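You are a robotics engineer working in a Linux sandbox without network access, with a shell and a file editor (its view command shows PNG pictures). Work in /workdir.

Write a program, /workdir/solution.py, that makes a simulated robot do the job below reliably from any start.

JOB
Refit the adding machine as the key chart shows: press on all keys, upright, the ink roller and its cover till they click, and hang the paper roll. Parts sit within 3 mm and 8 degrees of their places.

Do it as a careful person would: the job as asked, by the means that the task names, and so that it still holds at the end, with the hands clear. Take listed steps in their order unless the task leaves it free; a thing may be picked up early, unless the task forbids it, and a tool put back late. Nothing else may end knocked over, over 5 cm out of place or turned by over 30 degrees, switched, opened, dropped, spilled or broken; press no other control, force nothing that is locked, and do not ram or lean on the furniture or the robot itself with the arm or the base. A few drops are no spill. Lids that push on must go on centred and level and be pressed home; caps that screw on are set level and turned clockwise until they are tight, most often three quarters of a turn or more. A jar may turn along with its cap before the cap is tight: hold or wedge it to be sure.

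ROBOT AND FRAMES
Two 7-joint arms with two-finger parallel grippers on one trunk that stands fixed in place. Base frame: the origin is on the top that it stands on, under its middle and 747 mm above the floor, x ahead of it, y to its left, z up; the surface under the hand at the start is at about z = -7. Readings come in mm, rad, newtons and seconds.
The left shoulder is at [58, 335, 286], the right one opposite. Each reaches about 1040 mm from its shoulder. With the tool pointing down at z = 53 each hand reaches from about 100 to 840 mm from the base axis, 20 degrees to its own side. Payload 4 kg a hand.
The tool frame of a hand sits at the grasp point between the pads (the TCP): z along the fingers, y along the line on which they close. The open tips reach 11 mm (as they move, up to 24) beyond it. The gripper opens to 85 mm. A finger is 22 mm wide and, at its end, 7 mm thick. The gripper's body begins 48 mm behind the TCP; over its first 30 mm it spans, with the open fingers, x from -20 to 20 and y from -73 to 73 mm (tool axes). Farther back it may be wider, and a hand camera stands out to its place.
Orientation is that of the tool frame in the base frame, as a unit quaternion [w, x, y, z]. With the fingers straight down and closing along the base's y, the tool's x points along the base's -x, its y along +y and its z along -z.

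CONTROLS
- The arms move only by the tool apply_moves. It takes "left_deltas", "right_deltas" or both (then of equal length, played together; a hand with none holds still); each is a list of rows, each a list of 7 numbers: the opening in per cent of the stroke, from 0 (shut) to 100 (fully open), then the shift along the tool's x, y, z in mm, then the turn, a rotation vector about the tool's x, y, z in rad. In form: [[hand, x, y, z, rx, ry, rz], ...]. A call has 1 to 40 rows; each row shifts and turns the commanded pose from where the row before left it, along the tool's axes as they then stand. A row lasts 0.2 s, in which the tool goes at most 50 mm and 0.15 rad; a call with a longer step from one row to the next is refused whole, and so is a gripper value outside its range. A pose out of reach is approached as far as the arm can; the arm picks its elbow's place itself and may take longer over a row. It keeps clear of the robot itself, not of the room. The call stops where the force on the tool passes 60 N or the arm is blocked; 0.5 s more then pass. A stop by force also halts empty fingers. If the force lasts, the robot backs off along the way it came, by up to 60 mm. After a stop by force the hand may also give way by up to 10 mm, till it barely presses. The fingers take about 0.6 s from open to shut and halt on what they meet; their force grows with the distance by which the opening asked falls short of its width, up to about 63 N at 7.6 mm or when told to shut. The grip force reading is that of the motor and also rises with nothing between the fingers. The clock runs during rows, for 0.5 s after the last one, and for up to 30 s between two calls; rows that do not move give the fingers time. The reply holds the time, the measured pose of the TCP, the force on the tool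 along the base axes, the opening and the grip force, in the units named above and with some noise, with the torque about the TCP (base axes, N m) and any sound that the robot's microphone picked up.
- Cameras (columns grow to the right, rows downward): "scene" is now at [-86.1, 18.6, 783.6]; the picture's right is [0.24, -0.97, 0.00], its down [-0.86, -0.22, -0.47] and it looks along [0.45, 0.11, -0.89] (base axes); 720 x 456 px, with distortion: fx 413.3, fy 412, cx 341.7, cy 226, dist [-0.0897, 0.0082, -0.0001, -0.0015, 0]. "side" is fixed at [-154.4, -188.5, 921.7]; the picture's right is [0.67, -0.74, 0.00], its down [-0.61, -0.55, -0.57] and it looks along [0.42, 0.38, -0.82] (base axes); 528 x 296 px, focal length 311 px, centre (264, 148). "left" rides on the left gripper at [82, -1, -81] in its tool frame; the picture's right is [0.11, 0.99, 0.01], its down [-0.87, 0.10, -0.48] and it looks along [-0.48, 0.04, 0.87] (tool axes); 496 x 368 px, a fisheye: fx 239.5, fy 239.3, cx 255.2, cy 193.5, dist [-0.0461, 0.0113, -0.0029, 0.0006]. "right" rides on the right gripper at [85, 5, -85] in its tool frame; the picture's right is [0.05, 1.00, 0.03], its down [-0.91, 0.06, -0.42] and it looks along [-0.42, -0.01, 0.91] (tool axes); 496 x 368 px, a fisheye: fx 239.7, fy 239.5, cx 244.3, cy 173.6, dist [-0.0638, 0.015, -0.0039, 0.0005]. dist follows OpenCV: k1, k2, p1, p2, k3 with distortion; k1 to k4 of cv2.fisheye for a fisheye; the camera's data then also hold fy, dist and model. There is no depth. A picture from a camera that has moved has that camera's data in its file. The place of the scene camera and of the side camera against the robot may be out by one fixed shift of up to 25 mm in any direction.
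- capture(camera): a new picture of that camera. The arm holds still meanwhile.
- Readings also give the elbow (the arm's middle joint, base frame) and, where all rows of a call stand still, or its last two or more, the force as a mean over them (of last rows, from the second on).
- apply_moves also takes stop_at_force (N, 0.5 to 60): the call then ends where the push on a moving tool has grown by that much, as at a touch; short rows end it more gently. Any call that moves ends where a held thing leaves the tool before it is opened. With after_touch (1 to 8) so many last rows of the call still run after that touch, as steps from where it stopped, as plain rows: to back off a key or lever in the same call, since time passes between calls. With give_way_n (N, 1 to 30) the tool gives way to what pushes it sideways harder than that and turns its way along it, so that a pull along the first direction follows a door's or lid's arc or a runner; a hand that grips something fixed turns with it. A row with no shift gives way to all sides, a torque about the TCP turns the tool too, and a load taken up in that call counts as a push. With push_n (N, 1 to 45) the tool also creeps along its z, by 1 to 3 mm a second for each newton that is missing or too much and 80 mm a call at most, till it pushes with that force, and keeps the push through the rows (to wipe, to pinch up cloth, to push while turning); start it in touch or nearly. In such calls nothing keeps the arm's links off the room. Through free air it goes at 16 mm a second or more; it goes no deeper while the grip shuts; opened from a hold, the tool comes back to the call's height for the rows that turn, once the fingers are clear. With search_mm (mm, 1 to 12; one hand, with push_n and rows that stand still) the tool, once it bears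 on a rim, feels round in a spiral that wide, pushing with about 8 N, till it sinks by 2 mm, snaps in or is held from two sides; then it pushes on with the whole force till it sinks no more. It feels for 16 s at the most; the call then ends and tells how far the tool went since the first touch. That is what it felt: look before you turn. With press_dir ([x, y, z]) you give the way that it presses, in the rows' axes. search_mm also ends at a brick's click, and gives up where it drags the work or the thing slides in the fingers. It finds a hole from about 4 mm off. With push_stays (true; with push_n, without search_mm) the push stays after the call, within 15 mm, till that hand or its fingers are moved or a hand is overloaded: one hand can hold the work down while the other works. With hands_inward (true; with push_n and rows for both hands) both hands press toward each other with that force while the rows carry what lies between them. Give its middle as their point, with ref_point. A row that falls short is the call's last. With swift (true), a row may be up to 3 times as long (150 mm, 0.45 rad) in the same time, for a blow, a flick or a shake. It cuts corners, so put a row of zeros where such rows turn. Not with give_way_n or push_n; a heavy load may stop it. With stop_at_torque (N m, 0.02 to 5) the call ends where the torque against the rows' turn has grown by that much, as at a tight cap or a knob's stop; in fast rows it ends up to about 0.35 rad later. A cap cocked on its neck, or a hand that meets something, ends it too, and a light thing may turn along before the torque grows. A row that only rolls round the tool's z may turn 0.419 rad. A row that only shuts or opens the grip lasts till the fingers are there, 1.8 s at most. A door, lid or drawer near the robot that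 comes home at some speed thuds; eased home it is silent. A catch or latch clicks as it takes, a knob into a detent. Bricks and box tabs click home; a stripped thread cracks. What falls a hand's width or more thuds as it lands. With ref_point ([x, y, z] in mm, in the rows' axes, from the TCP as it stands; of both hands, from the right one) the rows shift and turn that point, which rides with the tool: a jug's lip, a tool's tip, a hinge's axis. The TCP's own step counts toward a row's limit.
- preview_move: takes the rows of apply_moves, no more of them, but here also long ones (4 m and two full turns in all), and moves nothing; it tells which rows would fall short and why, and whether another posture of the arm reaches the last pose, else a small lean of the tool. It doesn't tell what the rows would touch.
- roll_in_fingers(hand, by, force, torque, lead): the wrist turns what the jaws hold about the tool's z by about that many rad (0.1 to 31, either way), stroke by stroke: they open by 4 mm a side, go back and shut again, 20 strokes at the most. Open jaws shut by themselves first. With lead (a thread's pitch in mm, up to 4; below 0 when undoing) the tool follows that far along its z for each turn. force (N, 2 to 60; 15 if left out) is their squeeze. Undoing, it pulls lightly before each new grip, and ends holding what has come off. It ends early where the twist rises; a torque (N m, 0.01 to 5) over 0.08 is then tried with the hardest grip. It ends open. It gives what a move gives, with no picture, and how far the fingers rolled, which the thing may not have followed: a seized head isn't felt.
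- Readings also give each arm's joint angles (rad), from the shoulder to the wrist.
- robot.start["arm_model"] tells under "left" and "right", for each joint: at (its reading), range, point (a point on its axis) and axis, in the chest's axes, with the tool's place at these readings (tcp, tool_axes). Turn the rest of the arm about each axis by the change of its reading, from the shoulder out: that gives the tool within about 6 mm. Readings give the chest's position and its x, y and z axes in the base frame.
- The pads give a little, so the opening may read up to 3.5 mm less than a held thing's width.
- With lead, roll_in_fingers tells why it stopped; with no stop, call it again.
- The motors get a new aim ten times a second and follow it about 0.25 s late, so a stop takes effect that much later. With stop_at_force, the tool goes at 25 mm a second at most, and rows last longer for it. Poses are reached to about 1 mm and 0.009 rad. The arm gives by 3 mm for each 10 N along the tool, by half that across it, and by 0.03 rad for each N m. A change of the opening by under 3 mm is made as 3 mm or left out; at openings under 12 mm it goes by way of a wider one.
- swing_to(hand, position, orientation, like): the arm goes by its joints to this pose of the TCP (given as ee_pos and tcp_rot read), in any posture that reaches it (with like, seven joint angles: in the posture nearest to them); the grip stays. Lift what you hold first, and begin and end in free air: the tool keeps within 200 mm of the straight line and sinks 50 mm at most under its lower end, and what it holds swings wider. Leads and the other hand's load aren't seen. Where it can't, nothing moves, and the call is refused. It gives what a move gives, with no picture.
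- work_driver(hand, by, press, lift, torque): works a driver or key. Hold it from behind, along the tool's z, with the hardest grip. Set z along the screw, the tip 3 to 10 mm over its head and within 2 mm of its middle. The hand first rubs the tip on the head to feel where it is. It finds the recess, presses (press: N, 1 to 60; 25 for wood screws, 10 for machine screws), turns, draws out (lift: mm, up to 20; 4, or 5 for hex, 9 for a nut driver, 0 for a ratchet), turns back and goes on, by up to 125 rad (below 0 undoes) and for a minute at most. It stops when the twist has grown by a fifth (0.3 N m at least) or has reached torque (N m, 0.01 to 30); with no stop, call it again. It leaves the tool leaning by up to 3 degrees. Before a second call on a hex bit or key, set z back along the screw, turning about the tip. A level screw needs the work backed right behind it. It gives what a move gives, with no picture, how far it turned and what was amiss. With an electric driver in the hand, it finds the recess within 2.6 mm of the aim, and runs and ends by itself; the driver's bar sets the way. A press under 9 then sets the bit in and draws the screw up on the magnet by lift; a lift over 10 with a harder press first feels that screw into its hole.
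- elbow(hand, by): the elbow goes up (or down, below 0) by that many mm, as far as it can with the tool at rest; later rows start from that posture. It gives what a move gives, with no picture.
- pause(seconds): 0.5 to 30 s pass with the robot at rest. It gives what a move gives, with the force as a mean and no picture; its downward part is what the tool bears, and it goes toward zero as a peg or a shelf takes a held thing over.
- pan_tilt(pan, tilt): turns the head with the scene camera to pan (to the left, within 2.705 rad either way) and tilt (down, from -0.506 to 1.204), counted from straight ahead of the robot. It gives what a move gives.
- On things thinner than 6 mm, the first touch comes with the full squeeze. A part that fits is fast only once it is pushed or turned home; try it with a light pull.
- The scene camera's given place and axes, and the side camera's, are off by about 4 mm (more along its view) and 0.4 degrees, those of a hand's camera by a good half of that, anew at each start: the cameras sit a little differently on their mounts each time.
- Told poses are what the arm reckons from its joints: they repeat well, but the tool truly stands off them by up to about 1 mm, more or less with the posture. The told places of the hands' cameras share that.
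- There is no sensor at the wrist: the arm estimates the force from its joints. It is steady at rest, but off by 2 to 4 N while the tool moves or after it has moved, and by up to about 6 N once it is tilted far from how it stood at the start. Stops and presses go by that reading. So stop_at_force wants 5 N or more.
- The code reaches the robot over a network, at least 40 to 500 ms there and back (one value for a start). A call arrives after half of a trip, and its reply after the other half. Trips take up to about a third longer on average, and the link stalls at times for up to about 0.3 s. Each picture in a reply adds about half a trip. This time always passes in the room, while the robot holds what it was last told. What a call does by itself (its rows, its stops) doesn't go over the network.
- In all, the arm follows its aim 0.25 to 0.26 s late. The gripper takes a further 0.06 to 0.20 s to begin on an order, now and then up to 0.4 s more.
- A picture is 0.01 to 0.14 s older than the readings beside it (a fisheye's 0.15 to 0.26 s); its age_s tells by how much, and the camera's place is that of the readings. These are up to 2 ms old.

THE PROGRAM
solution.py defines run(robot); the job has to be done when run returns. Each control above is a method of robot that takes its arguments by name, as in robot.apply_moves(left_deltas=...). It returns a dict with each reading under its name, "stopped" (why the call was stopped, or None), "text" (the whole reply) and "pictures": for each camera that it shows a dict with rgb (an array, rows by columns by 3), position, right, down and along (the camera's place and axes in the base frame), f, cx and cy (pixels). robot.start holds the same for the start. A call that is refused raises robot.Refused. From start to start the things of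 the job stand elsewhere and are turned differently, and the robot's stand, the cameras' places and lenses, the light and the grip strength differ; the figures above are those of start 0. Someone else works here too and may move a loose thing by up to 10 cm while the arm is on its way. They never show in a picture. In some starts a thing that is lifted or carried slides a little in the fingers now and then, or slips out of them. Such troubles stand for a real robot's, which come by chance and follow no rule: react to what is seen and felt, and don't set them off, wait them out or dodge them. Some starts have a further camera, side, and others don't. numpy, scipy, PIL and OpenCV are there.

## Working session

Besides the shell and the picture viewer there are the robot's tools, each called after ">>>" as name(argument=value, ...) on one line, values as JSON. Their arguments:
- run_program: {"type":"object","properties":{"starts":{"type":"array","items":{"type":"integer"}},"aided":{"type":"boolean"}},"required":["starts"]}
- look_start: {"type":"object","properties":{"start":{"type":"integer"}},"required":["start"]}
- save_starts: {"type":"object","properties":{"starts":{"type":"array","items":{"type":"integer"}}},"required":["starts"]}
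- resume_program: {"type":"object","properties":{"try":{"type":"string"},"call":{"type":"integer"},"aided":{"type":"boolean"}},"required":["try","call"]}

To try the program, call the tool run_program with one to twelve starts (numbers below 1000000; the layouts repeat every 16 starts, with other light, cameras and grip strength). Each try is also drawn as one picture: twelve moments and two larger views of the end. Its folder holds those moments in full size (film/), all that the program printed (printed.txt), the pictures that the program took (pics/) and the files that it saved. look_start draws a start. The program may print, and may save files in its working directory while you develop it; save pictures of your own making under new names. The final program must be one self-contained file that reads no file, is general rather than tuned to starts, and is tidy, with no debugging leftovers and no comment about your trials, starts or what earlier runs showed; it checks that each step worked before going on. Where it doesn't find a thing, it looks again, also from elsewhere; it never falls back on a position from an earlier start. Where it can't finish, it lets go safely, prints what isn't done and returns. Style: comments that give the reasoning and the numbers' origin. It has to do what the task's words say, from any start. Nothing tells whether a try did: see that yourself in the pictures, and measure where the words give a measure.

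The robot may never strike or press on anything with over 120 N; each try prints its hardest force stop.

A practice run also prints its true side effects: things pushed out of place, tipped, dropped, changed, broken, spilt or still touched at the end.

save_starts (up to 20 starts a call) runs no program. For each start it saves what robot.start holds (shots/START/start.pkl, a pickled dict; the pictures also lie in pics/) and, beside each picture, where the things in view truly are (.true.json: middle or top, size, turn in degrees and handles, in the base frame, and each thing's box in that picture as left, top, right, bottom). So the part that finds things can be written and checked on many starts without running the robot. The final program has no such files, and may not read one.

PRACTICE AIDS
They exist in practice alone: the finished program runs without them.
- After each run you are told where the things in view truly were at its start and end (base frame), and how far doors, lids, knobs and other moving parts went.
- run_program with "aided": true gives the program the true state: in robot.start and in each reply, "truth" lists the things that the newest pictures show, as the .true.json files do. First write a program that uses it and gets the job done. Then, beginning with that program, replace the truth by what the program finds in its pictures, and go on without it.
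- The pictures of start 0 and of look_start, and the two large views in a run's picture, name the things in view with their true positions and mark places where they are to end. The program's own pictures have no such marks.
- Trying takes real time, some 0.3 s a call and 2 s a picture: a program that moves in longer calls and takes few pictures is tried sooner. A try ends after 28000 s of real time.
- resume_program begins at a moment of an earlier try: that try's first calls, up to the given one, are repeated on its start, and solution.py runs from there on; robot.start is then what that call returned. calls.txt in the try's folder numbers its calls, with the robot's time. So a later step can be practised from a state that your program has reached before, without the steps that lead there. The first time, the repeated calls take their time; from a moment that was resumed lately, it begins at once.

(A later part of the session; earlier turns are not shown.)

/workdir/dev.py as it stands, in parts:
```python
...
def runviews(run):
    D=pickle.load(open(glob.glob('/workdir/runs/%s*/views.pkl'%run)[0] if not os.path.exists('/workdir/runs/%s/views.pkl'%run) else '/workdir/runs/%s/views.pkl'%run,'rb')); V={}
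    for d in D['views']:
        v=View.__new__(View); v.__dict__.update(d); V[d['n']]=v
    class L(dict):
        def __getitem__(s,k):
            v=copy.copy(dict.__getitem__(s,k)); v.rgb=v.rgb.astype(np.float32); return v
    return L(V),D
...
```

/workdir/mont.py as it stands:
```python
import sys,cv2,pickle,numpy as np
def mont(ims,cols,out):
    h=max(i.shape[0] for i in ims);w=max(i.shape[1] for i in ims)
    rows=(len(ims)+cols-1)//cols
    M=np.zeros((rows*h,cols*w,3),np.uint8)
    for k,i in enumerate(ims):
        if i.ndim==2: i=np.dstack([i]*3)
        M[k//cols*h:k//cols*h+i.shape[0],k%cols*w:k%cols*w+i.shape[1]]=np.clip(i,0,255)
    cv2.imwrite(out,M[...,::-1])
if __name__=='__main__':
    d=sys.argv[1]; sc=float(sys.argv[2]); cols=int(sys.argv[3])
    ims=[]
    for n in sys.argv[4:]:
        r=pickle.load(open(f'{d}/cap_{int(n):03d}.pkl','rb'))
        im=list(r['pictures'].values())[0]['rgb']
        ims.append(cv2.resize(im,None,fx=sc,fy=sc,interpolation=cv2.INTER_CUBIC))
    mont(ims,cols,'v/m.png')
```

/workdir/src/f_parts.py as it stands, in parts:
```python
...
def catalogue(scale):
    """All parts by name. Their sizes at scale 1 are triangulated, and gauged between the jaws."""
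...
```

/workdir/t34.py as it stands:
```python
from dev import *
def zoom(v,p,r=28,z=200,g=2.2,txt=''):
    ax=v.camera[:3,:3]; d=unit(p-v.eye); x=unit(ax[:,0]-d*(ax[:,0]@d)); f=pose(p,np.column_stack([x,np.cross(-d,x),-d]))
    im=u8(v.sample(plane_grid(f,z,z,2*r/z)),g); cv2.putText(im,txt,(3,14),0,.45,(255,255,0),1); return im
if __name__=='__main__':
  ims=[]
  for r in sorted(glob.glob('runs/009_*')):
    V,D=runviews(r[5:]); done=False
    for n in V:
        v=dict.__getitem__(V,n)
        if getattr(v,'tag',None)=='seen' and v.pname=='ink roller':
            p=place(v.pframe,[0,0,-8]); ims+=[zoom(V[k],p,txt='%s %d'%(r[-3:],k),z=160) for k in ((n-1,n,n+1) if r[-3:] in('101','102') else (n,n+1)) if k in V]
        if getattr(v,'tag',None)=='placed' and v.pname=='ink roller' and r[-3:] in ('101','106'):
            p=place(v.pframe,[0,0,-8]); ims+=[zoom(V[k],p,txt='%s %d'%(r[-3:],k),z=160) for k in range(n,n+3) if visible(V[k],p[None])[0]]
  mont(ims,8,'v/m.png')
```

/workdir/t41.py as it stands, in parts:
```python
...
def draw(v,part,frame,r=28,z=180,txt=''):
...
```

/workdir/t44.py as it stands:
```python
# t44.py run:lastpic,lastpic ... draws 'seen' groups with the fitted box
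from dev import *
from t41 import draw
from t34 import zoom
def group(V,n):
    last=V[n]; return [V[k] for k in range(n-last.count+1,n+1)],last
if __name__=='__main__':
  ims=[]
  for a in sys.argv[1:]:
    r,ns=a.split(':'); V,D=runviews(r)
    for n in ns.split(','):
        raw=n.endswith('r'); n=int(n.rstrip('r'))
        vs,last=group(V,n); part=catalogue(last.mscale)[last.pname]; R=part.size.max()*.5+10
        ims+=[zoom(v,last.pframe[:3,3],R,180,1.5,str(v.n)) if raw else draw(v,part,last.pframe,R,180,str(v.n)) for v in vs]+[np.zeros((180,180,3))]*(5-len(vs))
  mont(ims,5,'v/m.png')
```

```bash
cd /workdir && cat src/h_desk.py
```

```text
# ----------------------------------------------------------------------------
# The desk, and how much room a hand has on it
# ----------------------------------------------------------------------------
BOARD = 8.0     # the thickness of the two boards on which the parts are laid out


@functools.lru_cache(maxsize=None)
def hand_points(gap):
    """Points all over a hand, in its tool frame, and the distance that each should keep from things."""
    tool = np.eye(4)
    boxes = hand_boxes(tool, gap) + [spanning(tool, (-40, 40), (-42, 42), (-330, -78)),      # wrist
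                                     spanning(tool, (40, 108), (-25, 25), (-125, -72))]      # camera
    points = []
    for box in boxes:
        counts = np.clip(np.ceil(box.half / 2), 2, 6).astype(int)
        lattice = np.array(list(itertools.product(*(np.linspace(-1, 1, count) for count in counts))))
        points.append(place(box.frame, lattice[np.abs(lattice).max(1) == 1] * box.half))
    points = np.vstack(points)
    return points, np.clip((tip_reach(gap) - points[:, 2] - 20) / 8, 0, 12)


class Desk:
    """What stands on the desk: the machine, the chart, the robot's own feet, and a map of everything else."""
    STEP, HEIGHT = 2.0, 12.0        # the map's cells, and its plane, which cuts through the keys
    UNSEEN, TAKEN, BARE = range(3)

    def __init__(self, machine, chart, arms):
        self.machine, self.chart = machine, chart
        self.grid = plane_grid(pose([330, 50, 0]), 400, 800, self.STEP)     # all that the hands can reach
        self.cells = np.full(self.grid.shape[:2], self.UNSEEN, np.uint8)
        self.warmth = np.zeros(self.grid.shape[:2], np.float32)
        self.seen_from = np.full(self.grid.shape[:2], np.inf)
        base = np.eye(4)
        self.feet = [pose(arm.shoulder * [1, 1, 0]) for arm in arms]
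        self.robot = [spanning(base, (-100, 75), (-55, 55), (-20, 110)),        # the head's mast and its foot
                      spanning(base, (-100, 50), (-35, 35), (0, 900))]
        for foot in self.feet:      # each arm's column, and the plate that it stands on
            self.robot += [Box(shifted(foot, 140 * Z), (92, 92, 420), 46), spanning(foot, (-50, 50), (-50, 50), (-20, 0))]
        self.walls = []

    @property
    def level(self):
        return self.machine.frame[2, 3]

    def solids(self):
        """The boxes of all that is known to stand in a hand's or a camera's way."""
        boxes = [self.machine.shape(name) for name in ("deck", "hump", "plinth", "forks")]
        boxes += [part.box(self.machine.frame @ seat) for part, seat in self.machine.fitted.items() if not part.glyph]
        return boxes + [self.chart.shades()[0][0].grown(4), *self.robot]

    def index(self, points):
        offset = (np.asarray(points)[..., :2] - self.grid[0, 0, :2]) / self.STEP
        return np.array([-offset[..., 1], offset[..., 0]])

    def note(self, view, blockers=()):
        """Enters a view in the map, wherever it looks down about as steeply as the best view before it."""
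        away = norm((self.grid - view.eye)[..., :2])
        cells = np.argwhere(away < np.minimum(self.seen_from + 30, 1.6 * (view.eye[2] - self.level)))
        window = tuple(slice(low, high + 1) for low, high in zip(cells.min(0), cells.max(0)))
        grid = self.grid[window] + Z * (self.level + self.HEIGHT)
        colours = view.sample(grid)
        wood = paints(view, colours)["wood"]
        new = np.zeros_like(wood)
        new[tuple((cells - cells.min(0)).T)] = True
        new &= wood | (colours[..., 0] < 245)       # overexposed wood looks white
        new[new] = visible(view, grid[new], [*self.solids(), *blockers])
        self.cells[window][new] = np.where(wood[new], self.BARE, self.TAKEN)
        self.warmth[window][new] = (hues(colours[new]) - view.tints[0])[:, 0]
        self.seen_from[window][new] = away[window][new]

    def around(self, spot, radius):
        return norm((self.grid - spot)[..., :2]) < radius

    def on_fixtures(self, spots):
        """Which spots lie on the reams or the chart or beyond the desk: on anything larger than a part."""
        huge = self.distances(self.distances(self.cells == self.BARE) > 55) < 55 + 4
        return map_coordinates(huge, self.index(np.reshape(spots, (-1, 3))), order=0, mode="nearest")

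    def find_walls(self):
        """Follows the desk's left and right edges. A wall may stand beyond either."""
        large = cv2.morphologyEx(np.uint8(self.cells == self.TAKEN), cv2.MORPH_OPEN, disc(21))
        edge = self.grid[(self.cells == self.BARE) & (cv2.dilate(large, disc(3)) > 0)]
        bare = self.grid[::5, ::5][self.cells[::5, ::5] == self.BARE]
        self.walls = []
        for side in (-1, 1):
            best = (60, None)       # an edge has to show for 120 mm
            for angle in (90 * side + np.arange(-20, 21)) * DEG:
                outward = turn(Z * angle)
                counts = np.convolve(np.histogram(edge @ outward[:, 0], np.arange(400, 900, 2))[0], np.ones(5), "same")
                distance = 401 + 2 * counts.argmax()
                if counts.max() > best[0] and np.mean(bare @ outward[:, 0] > distance + 10) < 0.003:
                    best = (counts.max(), spanning(pose(rotation=outward), (distance, 2000), (-2000, 2000), (0, 2000)))
            self.walls += [best[1]] if best[1] else []

    def distances(self, mask):
        """How far each cell lies outside a mask, below 0 inside it."""
        mask = np.uint8(mask)
        return self.STEP * (cv2.distanceTransform(1 - mask, cv2.DIST_L2, 5) - cv2.distanceTransform(mask, cv2.DIST_L2, 5))

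    def relief(self, spared=None, eye=None):
        """Heights and distance maps of the things on the map, leaving out what a box covered as seen from an eye.

        Small things are no higher than a key on a board (25 mm), large ones no higher than the roll (60 mm).
        """
        taken = cv2.morphologyEx(np.uint8(self.cells == self.TAKEN), cv2.MORPH_CLOSE, disc(3)) > 0
        if spared:
            points = self.grid[taken] + Z * (self.level + self.HEIGHT)
            taken[taken] = ~(spared.hides(eye, points) | spared.hides(spared.frame[:3, 3] + 2000 * Z, points))
        # The arms' plates and the machine are known better than the map shows them.
        for foot in self.feet:
            taken &= np.abs(self.grid - foot[:3, 3]).max(-1) > 54
        taken[taken] = self.machine.shape("deck").distance(self.grid[taken] + Z * (self.level + self.HEIGHT)) > 4
        small = cv2.morphologyEx(np.uint8(taken), cv2.MORPH_OPEN, disc(3))
        large = cv2.morphologyEx(small, cv2.MORPH_OPEN, disc(21))
        large = cv2.dilate(large, disc(9)) & small      # gives the corners back
        return [(25, self.distances(small)), (60, self.distances(large))]

    def room(self, tool, gap, relief=(), boxes=()):
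        """How far a hand stays from everything."""
        points, keep = hand_points(round(gap))
        points = place(tool, points)
        heights = points[:, 2] - self.level
        distances = [box.distance(points) for box in (*self.solids(), *self.walls, *boxes)]
        # The desk's height is known better than the map, and the fingertips feel their own way to it.
        distances.append(np.where(keep > 0, heights - BOARD + keep / 2, np.inf))
        for height, spread in relief:
            aside = map_coordinates(spread, self.index(points), order=1, mode="nearest")
            distances.append(np.maximum(aside, heights - height))
        return np.min(np.array(distances) - keep)

    def clearings(self):
        """Spots all over the desk, and how far round each there is nothing but even, bare wood."""
        warmth = cv2.medianBlur(self.warmth, 5)
        edges = cv2.morphologyEx(warmth, cv2.MORPH_GRADIENT, disc(5)) > 0.09       # where a board ends
        things = cv2.morphologyEx(np.uint8((self.cells != self.BARE) | edges), cv2.MORPH_OPEN, disc(3))
        return self.grid[::8, ::8].reshape(-1, 3) + Z * self.level, self.distances(things)[::8, ::8].ravel()
```

```bash
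cd /workdir
L=runs/014_start106/log.txt; awk '($1>=565 && $1<=610)||($1>=1346 && $1<=1435)|| ($1>=1812 && $1<=1862)' $L | cut -c1-170; echo; awk '($1>=2300)' runs/014_start105/log.txt | grep -E "^[0-9]" | cut -c1-190 | head -30; python t44.py 014_start106:83,176,182 014_start105:260,271
```

```text
565 c346 p76 DROP 3 [428.6 238.8 135. ] [  0.25 -47.78 140.42]
568 c349 p77 SETBACK the 3 slipped out [428.8 237.7 134. ] 12.00 
571 c351 p78   new [('9', 0.47, 428, 237, 38), ('9', 0.44, 542, 345, 7)]
593 c363 p83   ways [(1.85, '3', 0.0, 0.0, 1.0), (-0.33, '1', -0.0, -0.0, -1.0), (-0.33, '1', -0.0, -0.0, -1.0), (-0.33, '4', 0.0, 0.0, 1.0)]
593 c363 p83   confirmed 0.35 [1. 1. 1. 1. 1.]
593 c363 p83 seen 3 0.46 0.70 [428.78 238.23  42.04] 176.18 tilt 0.13
593 c363 p83 SETBACK the 9 did not show in all views [392.  217.8 102.8] 85.30 
608 c367 p84   new [('paper roll', 0.54, 529, 395, 21), ('9', 0.48, 429, 238, 38)]
1368 c848 p176   ways [(1.76, '3', 0.0, -0.0, 1.0), (-0.36, '3', -0.0, 0.0, -1.0), (-0.36, '3', -0.0, 0.0, -1.0), (-0.45, '3', 0.0, -0.0, 1.0)]
1368 c848 p176   confirmed 1.05 [1. 1. 1. 1. 1.]
1368 c848 p176 seen 3 0.48 1.00 [428.36 238.47  38.01] 176.10 tilt 0.89
1368 c848 p176 grasp 21.06 18.02 23.02 lean 0 [ -0.24 379.83  59.39  -0.     0.01   1.75]
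1381 c852 p177   there 0.95 0.00 [0. 0. 0.] True
1389 c858 p177 SETBACK the left arm fell short of a pose [430.3 237.9  61.4] 24.40 
1411 c871 p182   ways [(1.5, '3', 0.0, -0.0, 1.0), (-0.34, '3', -0.0, 0.0, -1.0), (-0.34, '3', -0.0, 0.0, -1.0), (-0.44, '3', 0.0, -0.0, 1.0)]
1411 c871 p182   confirmed 0.39 [1. 1. 1. 1. 1.]
1411 c871 p182 seen 3 0.46 0.77 [428.45 238.52  43.64] 176.79 tilt 1.44
1411 c871 p182 grasp 4.19 18.02 27.02 lean 0 [ -0.24 380.14  65.01   0.01   0.02  -1.38]
1424 c875 p183   there 0.96 0.11 [ 0. -4.  0.] True
1428 c878 p183   gap 11.50 18.02 0.00 [-0.05  0.2   0.02]
1431 c880 p183 SETBACK the fingers did not close on the 3 [429.8 238.3  79.6] 22.90 
1834 c1100 p239   ways [(1.8, '3', 0.2, 0.0, 1.0), (-0.35, '3', -0.2, -0.0, -1.0), (-0.35, '3', -0.2, -0.0, -1.0), (-0.44, '3', 0.2, 0.0, 1.0)]
1834 c1100 p239   confirmed 0.55 [1. 1. 1. 1. 1.]
1834 c1100 p239 seen 3 0.45 1.00 [427.88 238.09  41.82] -176.77 tilt 6.97
1834 c1100 p239 grasp 17.00 18.02 27.02 lean -0.25 [ -0.25 378.1   62.92   0.07  -0.12  -2.84]
1848 c1105 p240   there 0.96 0.00 [-2.  0.  0.] True
1851 c1107 p240   short [ 0.31 -0.57 -1.25]
1853 c1108 p240    STOP stopped in row 2 (left hand): the held thing left the tool; the commanded pose is now the measured one
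1853 c1108 p240   gap 12.80 18.02 0.30 [ 0.31 -0.57 -1.25]
1856 c1110 p240 SETBACK the fingers did not close on the 3 [423.9 237.4  83. ] 22.90 
1860 c1113 p241   new [('3', 0.48, 429, 237, 38)]

2302 c1289 p253 DROP cover [353.8 148.1 130.7] [ 96.15  37.83 138.64]
2306 c1293 p254 SETBACK the cover slipped out [279.  231.5 136.8] 44.10 
2310 c1296 p255   new [('cover', 0.74, 385, 93, 10)]
2324 c1300 p255    swing [-0.29, 0.075, 0.016, 1.806, -0.002, 1.264, 0.803] [0.164, -0.127, 0.588, 1.883, 0.072, 1.363, 0.709] None
2352 c1314 p260   ways [(-0.49, 'cover', 0.9, -0.4, 0.0), (-0.5, 'cover', -0.9, 0.4, -0.0)]
2378 c1323 p262   ways 7 [(-0.5, 'cover', 0.9, -0.4, 0.0), (-0.5, 'cover', -0.9, 0.4, -0.0)]
2378 c1323 p262   confirmed 0.57 [1.   1.   0.74 1.   1.   1.   1.  ]
2378 c1323 p262 seen cover 0.55 1.00 [382.45  99.29  24.88] 66.34 tilt 90.00
2378 c1323 p262 grasp 8.55 28.54 37.54 lean -0.60 [ -0.65 398.53  50.37   0.58   0.14  -1.34]
2389 c1328 p263   there 0.51 0.00 [-1. -1.  0.] True
2395 c1331 p263   gap 28.80 28.54 18.20 [-0.34  0.12  0.2 ]
2409 c1338 p264 set down cover True [ 0.54 -0.28  1.  ] [379.     1.    33.97] 1
2439 c1354 p269   ways [(-0.04, 'cover', 0.9, -0.4, 0.0), (-0.9, 'cover', -0.9, 0.4, -0.0)]
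2464 c1363 p271   ways 7 [(0.07, 'cover', 0.9, -0.4, 0.0), (-0.9, 'cover', -0.9, 0.4, -0.0)]
2464 c1363 p271   confirmed 0.59 [1. 1. 1. 1. 1. 1. 1.]
2464 c1363 p271 seen cover 0.75 1.00 [379.27   0.83  42.51] 149.95 tilt 90.00
2464 c1363 p271 grasp 9.23 48.13 57.13 lean -0.60 [ -0.79 466.29  83.88  -0.22   0.56   0.37]
2480 c1370 p272   there 0.69 0.00 [0. 0. 0.] True
2491 c1377 p272   gap 48.90 48.13 24.40 [ 0.25  0.04 -0.8 ]
2493 c1379 p272 SETBACK a pose is out of the left arm's reach [387.3  -3.3 126.7] 48.90 
2493 c1379 p272 SETBACK2 a pose is out of the left arm's reach 48.90 
2493 c1379 p272 SETBACK2 a pose is out of the left arm's reach 48.90 
2493 c1379 p272 SETBACK2 a pose is out of the left arm's reach 48.90 
2493 c1379 p272 Traceback (most recent call last):
2509 c1385 p272 END real 1882 cpu 241 q3 1.09 elbow y 601.00 missing ['cover', 'paper roll']Traceback (most recent call last):
  File "/workdir/t44.py", line 13, in <module>
    vs,last=group(V,n); part=catalogue(last.mscale)[last.pname]; R=part.size.max()*.5+10
            ~~~~~^^^^^
  File "/workdir/t44.py", line 6, in group
    last=V[n]; return [V[k] for k in range(n-last.count+1,n+1)],last
                                             ^^^^^^^^^^
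AttributeError: 'View' object has no attribute 'count'
```

```bash
cd /workdir && cat > t44.py <<'E'
# t44.py run:lastpic,lastpic ... draws 'seen' groups with the fitted box
from dev import *
from t41 import draw
from t34 import zoom
def group(V,n):
    last=V[n]; return [V[k] for k in range(n-last.count+1,n+1)],last
if __name__=='__main__':
  rows=[]
  for a in sys.argv[1:]:
    r,ns=a.split(':'); V,D=runviews(r)
    for n in ns.split(','):
        raw=n.endswith('r'); n=int(n.rstrip('r'))
        vs,last=group(V,n); part=catalogue(last.mscale)[last.pname]; R=part.size.max()*.5+10
        rows.append([zoom(v,last.pframe[:3,3],R,160,1.5,str(v.n)) if raw else draw(v,part,last.pframe,R,160,str(v.n)) for v in vs])
  w=max(map(len,rows)); mont([im for r in rows for im in r+[np.zeros((160,160,3))]*(w-len(r))],w,'v/m.png')
E
python t44.py 014_start106:83r,182 014_start105:262r,271r
```

```text
(no output)
```

View /workdir/v/m.png

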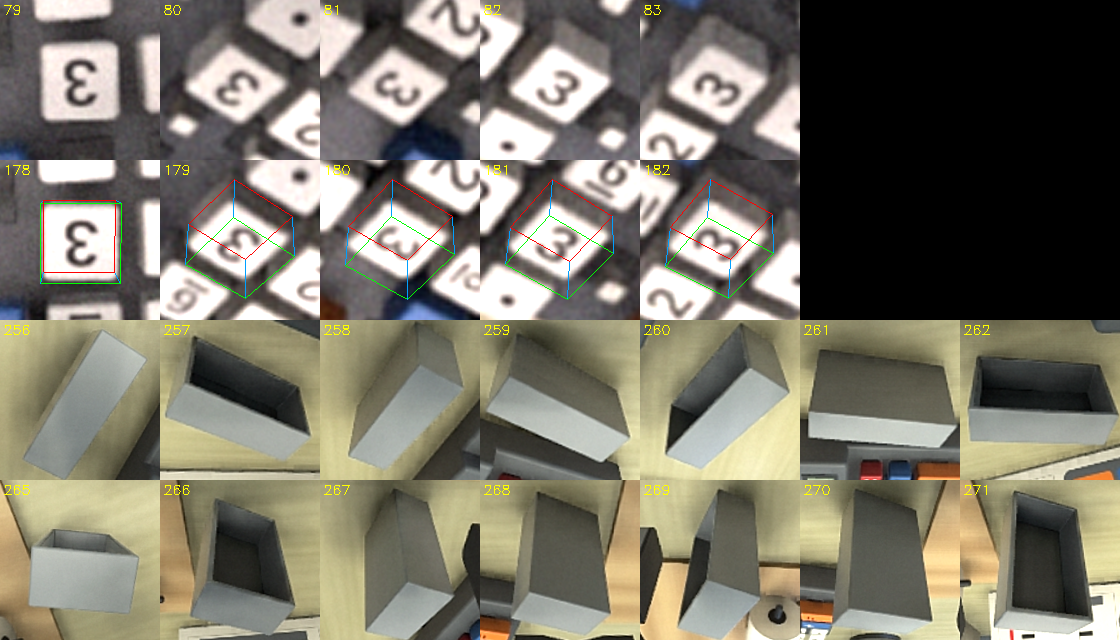

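```bash
cd /workdir; sed -n 596,606p runs/014_start103/calls.txt | cut -c1-250; awk '$1>=880 && $1<=935' runs/014_start103/log.txt | cut -c1-170; grep -n "STOP" runs/01[134]*/log.txt | cut -c1-220; grep END runs/01[34]*/log.txt | cut -c1-120; grep swing runs/014_start103/log.txt | cut -c1-170
```

```text
596 936.0 s apply_moves
597 937.5 s apply_moves
598 938.7 s apply_moves
599 940.5 s apply_moves
600 942.5 s apply_moves
601 943.5 s apply_moves
602 949.2 s apply_moves
603 951.2 s apply_moves
604 953.4 s elbow
605 958.9 s swing_to
606 960.9 s apply_moves
891 c568 p112 set down equals True [-0.02 -0.59 -0.19] [363.   545.    -0.54] 0
898 c574 p114 seen equals 0.91 0.95 [362.9  544.27   6.73] 139.95 tilt 0.00
898 c574 p114 grasp 2.17 45.23 54.23 lean 0 [  0.62 371.    22.98  -0.    -0.    -1.31]
913 c581 p115   there 0.85 0.00 [-1.  0.  0.] True
917 c584 p115   gap 45.10 45.23 27.10 [-0.18  0.25  0.18]
926 c589 p116   hold 0.02 [-2.25  2.25  0.  ] True
926 c589 p116   track 0.94 [ 0.11 -0.22  0.03] 0.01
928 c591 p117   hold 0.01 [-1.5  1.5  0. ] True
928 c591 p117   track 0.93 [ 0.13 -0.3  -0.16] 0.04
933 c594 p117   landed equals True [ 0.41  0.11 -0.23] [-0.1  1.3  0. ] 0 45.10
runs/011_start101/log.txt:16:238 c101 p33    STOP stopped in row 9 (left hand): the force on the tool changed by as much as was asked; the commanded pose now lies on the row's line, as far along as the tool got
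runs/011_start101/log.txt:18:249 c107 p33    STOP stopped in row 7 (left hand): the force on the tool changed by as much as was asked; the commanded pose now lies on the row's line, as far along as the tool got
runs/011_start101/log.txt:28:295 c130 p38    STOP stopped in row 9 (left hand): the force on the tool changed by as much as was asked; the commanded pose now lies on the row's line, as far along as the tool got
runs/011_start101/log.txt:30:305 c136 p38    STOP stopped in row 6 (left hand): the force on the tool changed by as much as was asked; the commanded pose now lies on the row's line, as far along as the tool got
runs/011_start101/log.txt:32:307 c137 p38    STOP stopped in row 8 (left hand): the force on the tool changed by as much as was asked; the commanded pose now lies on the row's line, as far along as the tool got
runs/011_start101/log.txt:38:350 c158 p42    STOP stopped in row 10 (left hand): the force on the tool changed by as much as was asked; the commanded pose now lies on the row's line, as far along as the tool got
runs/011_start101/log.txt:48:394 c181 p47    STOP stopped in row 9 (left hand): the force on the tool changed by as much as was asked; the commanded pose now lies on the row's line, as far along as the tool got
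runs/011_start101/log.txt:50:405 c187 p47    STOP stopped in row 7 (left hand): the force on the tool changed by as much as was asked; the commanded pose now lies on the row's line, as far along as the tool got
runs/011_start101/log.txt:52:408 c188 p47    STOP stopped in row 9 (left hand): the force on the tool changed by as much as was asked; the commanded pose now lies on the row's line, as far along as the tool got
runs/011_start101/log.txt:62:456 c212 p52    STOP stopped in row 8 (left hand): the force on the tool changed by as much as was asked; the commanded pose now lies on the row's line, as far along as the tool got
runs/011_start101/log.txt:64:467 c218 p52    STOP stopped in row 8 (left hand): the force on the tool changed by as much as was asked; the commanded pose now lies on the row's line, as far along as the tool got
runs/011_start101/log.txt:66:469 c219 p52    STOP stopped in row 7 (left hand): the force on the tool changed by as much as was asked; the commanded pose now lies on the row's line, as far along as the tool got
runs/011_start101/log.txt:72:515 c243 p56    STOP stopped in row 13 (left hand): the force on the tool changed by as much as was asked; the commanded pose now lies on the row's line, as far along as the tool got
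runs/011_start101/log.txt:82:572 c274 p61    STOP stopped in row 8 (left hand): the force on the tool changed by as much as was asked; the commanded pose now lies on the row's line, as far along as the tool got
runs/011_start101/log.txt:84:582 c280 p61    STOP stopped in row 6 (left hand): the force on the tool changed by as much as was asked; the commanded pose now lies on the row's line, as far along as the tool got
runs/011_start101/log.txt:86:585 c281 p61    STOP stopped in row 8 (left hand): the force on the tool changed by as much as was asked; the commanded pose now lies on the row's line, as far along as the tool got
runs/011_start101/log.txt:96:639 c309 p66    STOP stopped in row 7 (left hand): the force on the tool changed by as much as was asked; the commanded pose now lies on the row's line, as far along as the tool got
runs/011_start101/log.txt:98:649 c315 p66    STOP stopped in row 7 (left hand): the force on the tool changed by as much as was asked; the commanded pose now lies on the row's line, as far along as the tool got
runs/011_start101/log.txt:100:652 c316 p66    STOP stopped in row 8 (left hand): the force on the tool changed by as much as was asked; the commanded pose now lies on the row's line, as far along as the tool got
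runs/011_start101/log.txt:106:691 c335 p70    STOP stopped in row 14 (left hand): the force on the tool changed by as much as was asked; the commanded pose now lies on the row's line, as far along as the tool got
runs/011_start101/log.txt:112:741 c360 p74    STOP stopped in row 13 (left hand): the force on the tool changed by as much as was asked; the commanded pose now lies on the row's line, as far along as the tool got
runs/011_start101/log.txt:118:791 c386 p78    STOP stopped in row 13 (left hand): the force on the tool changed by as much as was asked; the commanded pose now lies on the row's line, as far along as the tool got
runs/011_start101/log.txt:128:851 c414 p83    STOP stopped in row 9 (left hand): the force on the tool changed by as much as was asked; the commanded pose now lies on the row's line, as far along as the tool got
runs/011_start101/log.txt:130:861 c420 p83    STOP stopped in row 7 (left hand): the force on the tool changed by as much as was asked; the commanded pose now lies on the row's line, as far along as the tool got
runs/011_start101/log.txt:132:864 c421 p83    STOP stopped in row 8 (left hand): the force on the tool changed by as much as was asked; the commanded pose now lies on the row's line, as far along as the tool got
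runs/011_start101/log.txt:138:905 c442 p87    STOP stopped in row 13 (left hand): the force on the tool changed by as much as was asked; the commanded pose now lies on the row's line, as far along as the tool got
runs/011_start101/log.txt:144:952 c467 p91    STOP stopped in row 10 (left hand): the force on the tool changed by as much as was asked; the commanded pose now lies on the row's line, as far along as the tool got
runs/011_start101/log.txt:154:1001 c495 p96    STOP stopped in row 8 (left hand): the force on the tool changed by as much as was asked; the commanded pose now lies on the row's line, as far along as the tool got
runs/011_start101/log.txt:156:1011 c501 p96    STOP stopped in row 7 (left hand): the force on the tool changed by as much as was asked; the commanded pose now lies on the row's line, as far along as the tool got
runs/011_start101/log.txt:199:1155 c555 p105    STOP stopped in row 23 (left hand): the force on the tool changed by as much as was asked; the commanded pose now lies on the row's line, as far along as the tool got
runs/011_start102/log.txt:17:226 c106 p33    STOP stopped in row 10 (left hand): the force on the tool changed by as much as was asked; the commanded pose now lies on the row's line, as far along as the tool got
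runs/011_start102/log.txt:19:235 c112 p33    STOP stopped in row 6 (left hand): the force on the tool changed by as much as was asked; the commanded pose now lies on the row's line, as far along as the tool got
runs/011_start102/log.txt:25:268 c130 p37    STOP stopped in row 13 (left hand): the force on the tool changed by as much as was asked; the commanded pose now lies on the row's line, as far along as the tool got
runs/011_start102/log.txt:35:308 c154 p42    STOP stopped in row 9 (left hand): the force on the tool changed by as much as was asked; the commanded pose now lies on the row's line, as far along as the tool got
runs/011_start102/log.txt:37:317 c160 p42    STOP stopped in row 6 (left hand): the force on the tool changed by as much as was asked; the commanded pose now lies on the row's line, as far along as the tool got
runs/011_start102/log.txt:39:319 c161 p42    STOP stopped in row 7 (left hand): the force on the tool changed by as much as was asked; the commanded pose now lies on the row's line, as far along as the tool got
runs/011_start102/log.txt:45:358 c183 p46    STOP stopped in row 10 (left hand): the force on the tool changed by as much as was asked; the commanded pose now lies on the row's line, as far along as the tool got
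runs/011_start102/log.txt:55:408 c211 p51    STOP stopped in row 9 (left hand): the force on the tool changed by as much as was asked; the commanded pose now lies on the row's line, as far along as the tool got
runs/011_start102/log.txt:57:418 c217 p51    STOP stopped in row 7 (left hand): the force on the tool changed by as much as was asked; the commanded pose now lies on the row's line, as far along as the tool got
runs/011_start102/log.txt:59:420 c218 p51    STOP stopped in row 8 (left hand): the force on the tool changed by as much as was asked; the commanded pose now lies on the row's line, as far along as the tool got
runs/011_start102/log.txt:69:463 c244 p56    STOP stopped in row 7 (left hand): the force on the tool changed by as much as was asked; the commanded pose now lies on the row's line, as far along as the tool got
runs/011_start102/log.txt:71:473 c250 p56    STOP stopped in row 7 (left hand): the force on the tool changed by as much as was asked; the commanded pose now lies on the row's line, as far along as the tool got
runs/011_start102/log.txt:77:512 c273 p60    STOP stopped in row 13 (left hand): the force on the tool changed by as much as was asked; the commanded pose now lies on the row's line, as far along as the tool got
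runs/011_start102/log.txt:87:553 c299 p65    STOP stopped in row 8 (left hand): the force on the tool changed by as much as was asked; the commanded pose now lies on the row's line, as far along as the tool got
runs/011_start102/log.txt:89:563 c305 p65    STOP stopped in row 8 (left hand): the force on the tool changed by as much as was asked; the commanded pose now lies on the row's line, as far along as the tool got
runs/011_start102/log.txt:99:606 c330 p70    STOP stopped in row 8 (left hand): the force on the tool changed by as much as was asked; the commanded pose now lies on the row's line, as far along as the tool got
runs/011_start102/log.txt:101:615 c336 p70    STOP stopped in row 6 (left hand): the force on the tool changed by as much as was asked; the commanded pose now lies on the row's line, as far along as the tool got
runs/011_start102/log.txt:107:656 c361 p74    STOP stopped in row 13 (left hand): the force on the tool changed by as much as was asked; the commanded pose now lies on the row's line, as far along as the tool got
runs/011_start102/log.txt:117:706 c386 p79    STOP stopped in row 10 (left hand): the force on the tool changed by as much as was asked; the commanded pose now lies on the row's line, as far along as the tool got
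runs/011_start102/log.txt:119:715 c392 p79    STOP stopped in row 7 (left hand): the force on the tool changed by as much as was asked; the commanded pose now lies on the row's line, as far along as the tool got
runs/011_start102/log.txt:121:717 c393 p79    STOP stopped in row 8 (left hand): the force on the tool changed by as much as was asked; the commanded pose now lies on the row's line, as far along as the tool got
runs/011_start102/log.txt:127:755 c412 p83    STOP stopped in row 10 (left hand): the force on the tool changed by as much as was asked; the commanded pose now lies on the row's line, as far along as the tool got
runs/011_start102/log.txt:137:794 c435 p88    STOP stopped in row 9 (left hand): the force on the tool changed by as much as was asked; the commanded pose now lies on the row's line, as far along as the tool got
runs/011_start102/log.txt:139:803 c441 p88    STOP stopped in row 6 (left hand): the force on the tool changed by as much as was asked; the commanded pose now lies on the row's line, as far along as the tool got
runs/011_start102/log.txt:141:805 c442 p88    STOP stopped in row 7 (left hand): the force on the tool changed by as much as was asked; the commanded pose now lies on the row's line, as far along as the tool got
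runs/011_start102/log.txt:147:844 c466 p92    STOP stopped in row 13 (left hand): the force on the tool changed by as much as was asked; the commanded pose now lies on the row's line, as far along as the tool got
runs/011_start102/log.txt:157:896 c494 p97    STOP stopped in row 8 (left hand): the force on the tool changed by as much as was asked; the commanded pose now lies on the row's line, as far along as the tool got
runs/011_start102/log.txt:159:906 c500 p97    STOP stopped in row 7 (left hand): the force on the tool changed by as much as was asked; the commanded pose now lies on the row's line, as far along as the tool got
runs/011_start102/log.txt:161:908 c501 p97    STOP stopped in row 8 (left hand): the force on the tool changed by as much as was asked; the commanded pose now lies on the row's line, as far along as the tool got
runs/011_start102/log.txt:171:958 c531 p102    STOP stopped in row 8 (left hand): the force on the tool changed by as much as was asked; the commanded pose now lies on the row's line, as far along as the tool got
runs/011_start102/log.txt:173:967 c537 p102    STOP stopped in row 8 (left hand): the force on the tool changed by as much as was asked; the commanded pose now lies on the row's line, as far along as the tool got
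runs/011_start102/log.txt:183:1014 c563 p107    STOP stopped in row 8 (left hand): the force on the tool changed by as much as was asked; the commanded pose now lies on the row's line, as far along as the tool got
runs/011_start102/log.txt:185:1024 c569 p107    STOP stopped in row 8 (left hand): the force on the tool changed by as much as was asked; the commanded pose now lies on the row's line, as far along as the tool got
runs/011_start102/log.txt:187:1026 c570 p107    STOP stopped in row 8 (left hand): the force on the tool changed by as much as was asked; the commanded pose now lies on the row's line, as far along as the tool got
runs/011_start102/log.txt:197:1074 c595 p112    STOP stopped in row 9 (left hand): the force on the tool changed by as much as was asked; the commanded pose now lies on the row's line, as far along as the tool got
runs/011_start102/log.txt:199:1083 c601 p112    STOP stopped in row 7 (left hand): the force on the tool changed by as much as was asked; the commanded pose now lies on the row's line, as far along as the tool got
runs/011_start102/log.txt:209:1123 c626 p117    STOP stopped in row 7 (left hand): the force on the tool changed by as much as was asked; the commanded pose now lies on the row's line, as far along as the tool got
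< truncated lines 89-137 >
...the tool changed by as much as was asked; the commanded pose now lies on the row's line, as far along as the tool got
runs/011_start108/log.txt:223:1327 c711 p131    STOP stopped in row 9 (right hand): the force on the tool changed by as much as was asked; the commanded pose now lies on the row's line, as far along as the tool got
runs/011_start108/log.txt:225:1338 c717 p131    STOP stopped in row 9 (right hand): the force on the tool changed by as much as was asked; the commanded pose now lies on the row's line, as far along as the tool got
runs/011_start108/log.txt:227:1341 c718 p131    STOP stopped in row 10 (right hand): the force on the tool changed by as much as was asked; the commanded pose now lies on the row's line, as far along as the tool got
runs/011_start108/log.txt:237:1379 c740 p136    STOP stopped in row 7 (right hand): the force on the tool changed by as much as was asked; the commanded pose now lies on the row's line, as far along as the tool got
runs/011_start108/log.txt:239:1390 c746 p136    STOP stopped in row 9 (right hand): the force on the tool changed by as much as was asked; the commanded pose now lies on the row's line, as far along as the tool got
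runs/011_start108/log.txt:245:1434 c771 p140    STOP stopped in row 13 (right hand): the force on the tool changed by as much as was asked; the commanded pose now lies on the row's line, as far along as the tool got
runs/011_start108/log.txt:255:1474 c795 p145    STOP stopped in row 8 (right hand): the force on the tool changed by as much as was asked; the commanded pose now lies on the row's line, as far along as the tool got
runs/011_start108/log.txt:257:1484 c801 p145    STOP stopped in row 9 (right hand): the force on the tool changed by as much as was asked; the commanded pose now lies on the row's line, as far along as the tool got
runs/011_start108/log.txt:259:1487 c802 p145    STOP stopped in row 10 (right hand): the force on the tool changed by as much as was asked; the commanded pose now lies on the row's line, as far along as the tool got
runs/011_start108/log.txt:271:1603 c856 p159    STOP stopped in row 12 (left hand): the force on the tool changed by as much as was asked; the commanded pose now lies on the row's line, as far along as the tool got
runs/011_start108/log.txt:282:1696 c899 p171    STOP stopped in row 13 (left hand): the force on the tool changed by as much as was asked; the commanded pose now lies on the row's line, as far along as the tool got
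runs/011_start108/log.txt:319:1770 c925 p177    STOP stopped in row 24 (left hand): the force on the tool changed by as much as was asked; the commanded pose now lies on the row's line, as far along as the tool got
runs/011_start99/log.txt:12:215 c99 p33    STOP stopped in row 10 (left hand): the force on the tool changed by as much as was asked; the commanded pose now lies on the row's line, as far along as the tool got
runs/011_start99/log.txt:22:252 c122 p38    STOP stopped in row 10 (left hand): the force on the tool changed by as much as was asked; the commanded pose now lies on the row's line, as far along as the tool got
runs/011_start99/log.txt:24:261 c128 p38    STOP stopped in row 7 (left hand): the force on the tool changed by as much as was asked; the commanded pose now lies on the row's line, as far along as the tool got
runs/011_start99/log.txt:34:313 c155 p43    STOP stopped in row 9 (left hand): the force on the tool changed by as much as was asked; the commanded pose now lies on the row's line, as far along as the tool got
runs/011_start99/log.txt:36:322 c161 p43    STOP stopped in row 7 (left hand): the force on the tool changed by as much as was asked; the commanded pose now lies on the row's line, as far along as the tool got
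runs/011_start99/log.txt:42:359 c182 p47    STOP stopped in row 11 (left hand): the force on the tool changed by as much as was asked; the commanded pose now lies on the row's line, as far along as the tool got
runs/011_start99/log.txt:52:403 c208 p52    STOP stopped in row 9 (left hand): the force on the tool changed by as much as was asked; the commanded pose now lies on the row's line, as far along as the tool got
runs/011_start99/log.txt:54:412 c214 p52    STOP stopped in row 7 (left hand): the force on the tool changed by as much as was asked; the commanded pose now lies on the row's line, as far along as the tool got
runs/011_start99/log.txt:67:501 c260 p59    STOP stopped in row 9 (left hand): the force on the tool changed by as much as was asked; the commanded pose now lies on the row's line, as far along as the tool got
runs/011_start99/log.txt:69:510 c266 p59    STOP stopped in row 7 (left hand): the force on the tool changed by as much as was asked; the commanded pose now lies on the row's line, as far along as the tool got
runs/011_start99/log.txt:75:544 c286 p63    STOP stopped in row 13 (left hand): the force on the tool changed by as much as was asked; the commanded pose now lies on the row's line, as far along as the tool got
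runs/011_start99/log.txt:85:585 c311 p68    STOP stopped in row 9 (left hand): the force on the tool changed by as much as was asked; the commanded pose now lies on the row's line, as far along as the tool got
runs/011_start99/log.txt:87:594 c317 p68    STOP stopped in row 6 (left hand): the force on the tool changed by as much as was asked; the commanded pose now lies on the row's line, as far along as the tool got
runs/011_start99/log.txt:99:647 c345 p75    STOP stopped in row 10 (left hand): the force on the tool changed by as much as was asked; the commanded pose now lies on the row's line, as far along as the tool got
runs/011_start99/log.txt:101:657 c351 p75    STOP stopped in row 7 (left hand): the force on the tool changed by as much as was asked; the commanded pose now lies on the row's line, as far along as the tool got
runs/011_start99/log.txt:111:699 c377 p80    STOP stopped in row 10 (left hand): the force on the tool changed by as much as was asked; the commanded pose now lies on the row's line, as far along as the tool got
runs/011_start99/log.txt:113:705 c381 p80    STOP stopped in row 2 (left hand): the held thing left the tool; the commanded pose is now the measured one
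runs/011_start99/log.txt:114:708 c383 p80    STOP stopped in row 7 (left hand): the force on the tool changed by as much as was asked; the commanded pose now lies on the row's line, as far along as the tool got
runs/011_start99/log.txt:120:739 c403 p84    STOP stopped in row 10 (left hand): the force on the tool changed by as much as was asked; the commanded pose now lies on the row's line, as far along as the tool got
runs/011_start99/log.txt:130:792 c432 p89    STOP stopped in row 9 (left hand): the force on the tool changed by as much as was asked; the commanded pose now lies on the row's line, as far along as the tool got
runs/011_start99/log.txt:132:801 c438 p89    STOP stopped in row 6 (left hand): the force on the tool changed by as much as was asked; the commanded pose now lies on the row's line, as far along as the tool got
runs/011_start99/log.txt:138:840 c462 p93    STOP stopped in row 14 (left hand): the force on the tool changed by as much as was asked; the commanded pose now lies on the row's line, as far along as the tool got
runs/011_start99/log.txt:144:881 c484 p97    STOP stopped in row 13 (left hand): the force on the tool changed by as much as was asked; the commanded pose now lies on the row's line, as far along as the tool got
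runs/011_start99/log.txt:154:922 c508 p102    STOP stopped in row 9 (left hand): the force on the tool changed by as much as was asked; the commanded pose now lies on the row's line, as far along as the tool got
runs/011_start99/log.txt:156:931 c514 p102    STOP stopped in row 8 (left hand): the force on the tool changed by as much as was asked; the commanded pose now lies on the row's line, as far along as the tool got
runs/011_start99/log.txt:166:966 c534 p107    STOP stopped in row 8 (left hand): the force on the tool changed by as much as was asked; the commanded pose now lies on the row's line, as far along as the tool got
runs/011_start99/log.txt:168:976 c540 p107    STOP stopped in row 8 (left hand): the force on the tool changed by as much as was asked; the commanded pose now lies on the row's line, as far along as the tool got
runs/011_start99/log.txt:174:1011 c561 p111    STOP stopped in row 13 (left hand): the force on the tool changed by as much as was asked; the commanded pose now lies on the row's line, as far along as the tool got
runs/011_start99/log.txt:184:1063 c590 p116    STOP stopped in row 10 (left hand): the force on the tool changed by as much as was asked; the commanded pose now lies on the row's line, as far along as the tool got
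runs/011_start99/log.txt:186:1072 c596 p116    STOP stopped in row 6 (left hand): the force on the tool changed by as much as was asked; the commanded pose now lies on the row's line, as far along as the tool got
runs/011_start99/log.txt:196:1108 c616 p121    STOP stopped in row 7 (left hand): the force on the tool changed by as much as was asked; the commanded pose now lies on the row's line, as far along as the tool got
runs/011_start99/log.txt:198:1118 c622 p121    STOP stopped in row 8 (left hand): the force on the tool changed by as much as was asked; the commanded pose now lies on the row's line, as far along as the tool got
runs/011_start99/log.txt:208:1153 c643 p126    STOP stopped in row 7 (left hand): the force on the tool changed by as much as was asked; the commanded pose now lies on the row's line, as far along as the tool got
runs/011_start99/log.txt:210:1163 c649 p126    STOP stopped in row 8 (left hand): the force on the tool changed by as much as was asked; the commanded pose now lies on the row's line, as far along as the tool got
runs/011_start99/log.txt:220:1214 c680 p131    STOP stopped in row 10 (left hand): the force on the tool changed by as much as was asked; the commanded pose now lies on the row's line, as far along as the tool got
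runs/011_start99/log.txt:222:1223 c686 p131    STOP stopped in row 6 (left hand): the force on the tool changed by as much as was asked; the commanded pose now lies on the row's line, as far along as the tool got
runs/011_start99/log.txt:228:1266 c709 p135    STOP stopped in row 13 (right hand): the force on the tool changed by as much as was asked; the commanded pose now lies on the row's line, as far along as the tool got
runs/011_start99/log.txt:238:1307 c734 p140    STOP stopped in row 10 (right hand): the force on the tool changed by as much as was asked; the commanded pose now lies on the row's line, as far along as the tool got
runs/011_start99/log.txt:240:1316 c740 p140    STOP stopped in row 9 (right hand): the force on the tool changed by as much as was asked; the commanded pose now lies on the row's line, as far along as the tool got
runs/011_start99/log.txt:250:1349 c760 p145    STOP stopped in row 10 (right hand): the force on the tool changed by as much as was asked; the commanded pose now lies on the row's line, as far along as the tool got
runs/011_start99/log.txt:296:1489 c815 p156    STOP stopped in row 23 (right hand): the force on the tool changed by as much as was asked; the commanded pose now lies on the row's line, as far along as the tool got
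runs/013_start108/log.txt:243:1763 c906 p171    STOP stopped in row 30 (left hand): the arm was blocked (upper arm on something outside); the commanded pose is now the measured one
runs/013_start108/log.txt:245:1765 c907 p171    STOP stopped in row 5 (left hand): the arm was blocked (upper arm on something outside); the commanded pose is now the measured one
runs/013_start108/log.txt:247:1767 c908 p171    STOP stopped in row 5 (left hand): the arm was blocked (upper arm on something outside); the commanded pose is now the measured one
runs/013_start108/log.txt:249:1770 c909 p171    STOP stopped in row 4 (left hand): the arm was blocked (upper arm on something outside); the commanded pose is now the measured one
runs/014_start101/log.txt:221:1679 c814 p165    STOP stopped in row 7 (right hand): the held thing left the tool; the commanded pose is now the measured one
runs/014_start101/log.txt:365:2566 c1276 p258    STOP stopped in row 7 (right hand): the held thing left the tool; the commanded pose is now the measured one
runs/014_start101/log.txt:389:2754 c1359 p275    STOP stopped in row 3 (left hand): the force on the tool passed its limit at 65 N (the readings are from after the stop); the commanded pose is now the measured one
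runs/014_start101/log.txt:524:3685 c1822 p356    STOP stopped in row 10 (left hand): the arm was blocked; the commanded pose is now the measured one
runs/014_start101/log.txt:526:3686 c1823 p356    STOP stopped in row 3 (left hand): the arm was blocked; the commanded pose is now the measured one
runs/014_start101/log.txt:528:3688 c1824 p356    STOP stopped in row 3 (left hand): the arm was blocked; the commanded pose is now the measured one
runs/014_start101/log.txt:530:3691 c1825 p356    STOP stopped in row 3 (left hand): the arm was blocked; the commanded pose is now the measured one
runs/014_start103/log.txt:156:949 c602 p117    STOP stopped in row 22 (left hand): the arm was blocked (upper arm on something outside); the commanded pose is now the measured one
runs/014_start106/log.txt:304:1853 c1108 p240    STOP stopped in row 2 (left hand): the held thing left the tool; the commanded pose is now the measured one
runs/013_start101/log.txt:2505 c1251 p276 END real 1794 cpu 219 q3 1.03 elbow y 508.90 missing ['8', 'ink roller', 'cove
runs/013_start102/log.txt:1902 c1048 p192 END real 1449 cpu 130 q3 1.01 elbow y 469.00 missing []
runs/013_start108/log.txt:1792 c916 p171 END real 1365 cpu 114 q3 1.96 elbow y 611.80 missing ['point', 'ink roller', 'c
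runs/013_start99/log.txt:1828 c1028 p199 END real 1460 cpu 133 q3 1.02 elbow y 525.10 missing []
runs/014_start101/log.txt:5307 c2531 p537 END real 4110 cpu 510 q3 1.20 elbow y 572.90 missing ['0', 'ink roller', 'cove
runs/014_start103/log.txt:1707 c1088 p196 END real 1347 cpu 142 q3 1.73 elbow y 590.90 missing ['5', 'point', 'plus', 'i
runs/014_start105/log.txt:2509 c1385 p272 END real 1882 cpu 241 q3 1.09 elbow y 601.00 missing ['cover', 'paper roll']
runs/014_start106/log.txt:2339 c1342 p314 END real 1873 cpu 363 q3 1.08 elbow y 592.80 missing ['3', 'ink roller', 'cove
runs/014_start107/log.txt:2494 c1452 p286 END real 1885 cpu 252 q3 1.28 elbow y 540.00 missing []
runs/014_start108/log.txt:4368 c2130 p464 END real 3317 cpu 468 q3 1.03 elbow y 628.00 missing ['ink roller', 'cover', '
2 c3 p2    swing [-0.367, 0.035, 0.082, 1.59, -0.007, 1.515, -2.592] [0.709, 0.325, -0.089, 1.443, 0.03, 1.374, 2.344] None
958 c605 p117    swing [-0.237, 0.073, 0.072, 1.806, -0.002, 1.265, 0.78] [-0.476, -0.093, 0.028, 1.873, 0.002, 1.358, 0.805] None
```

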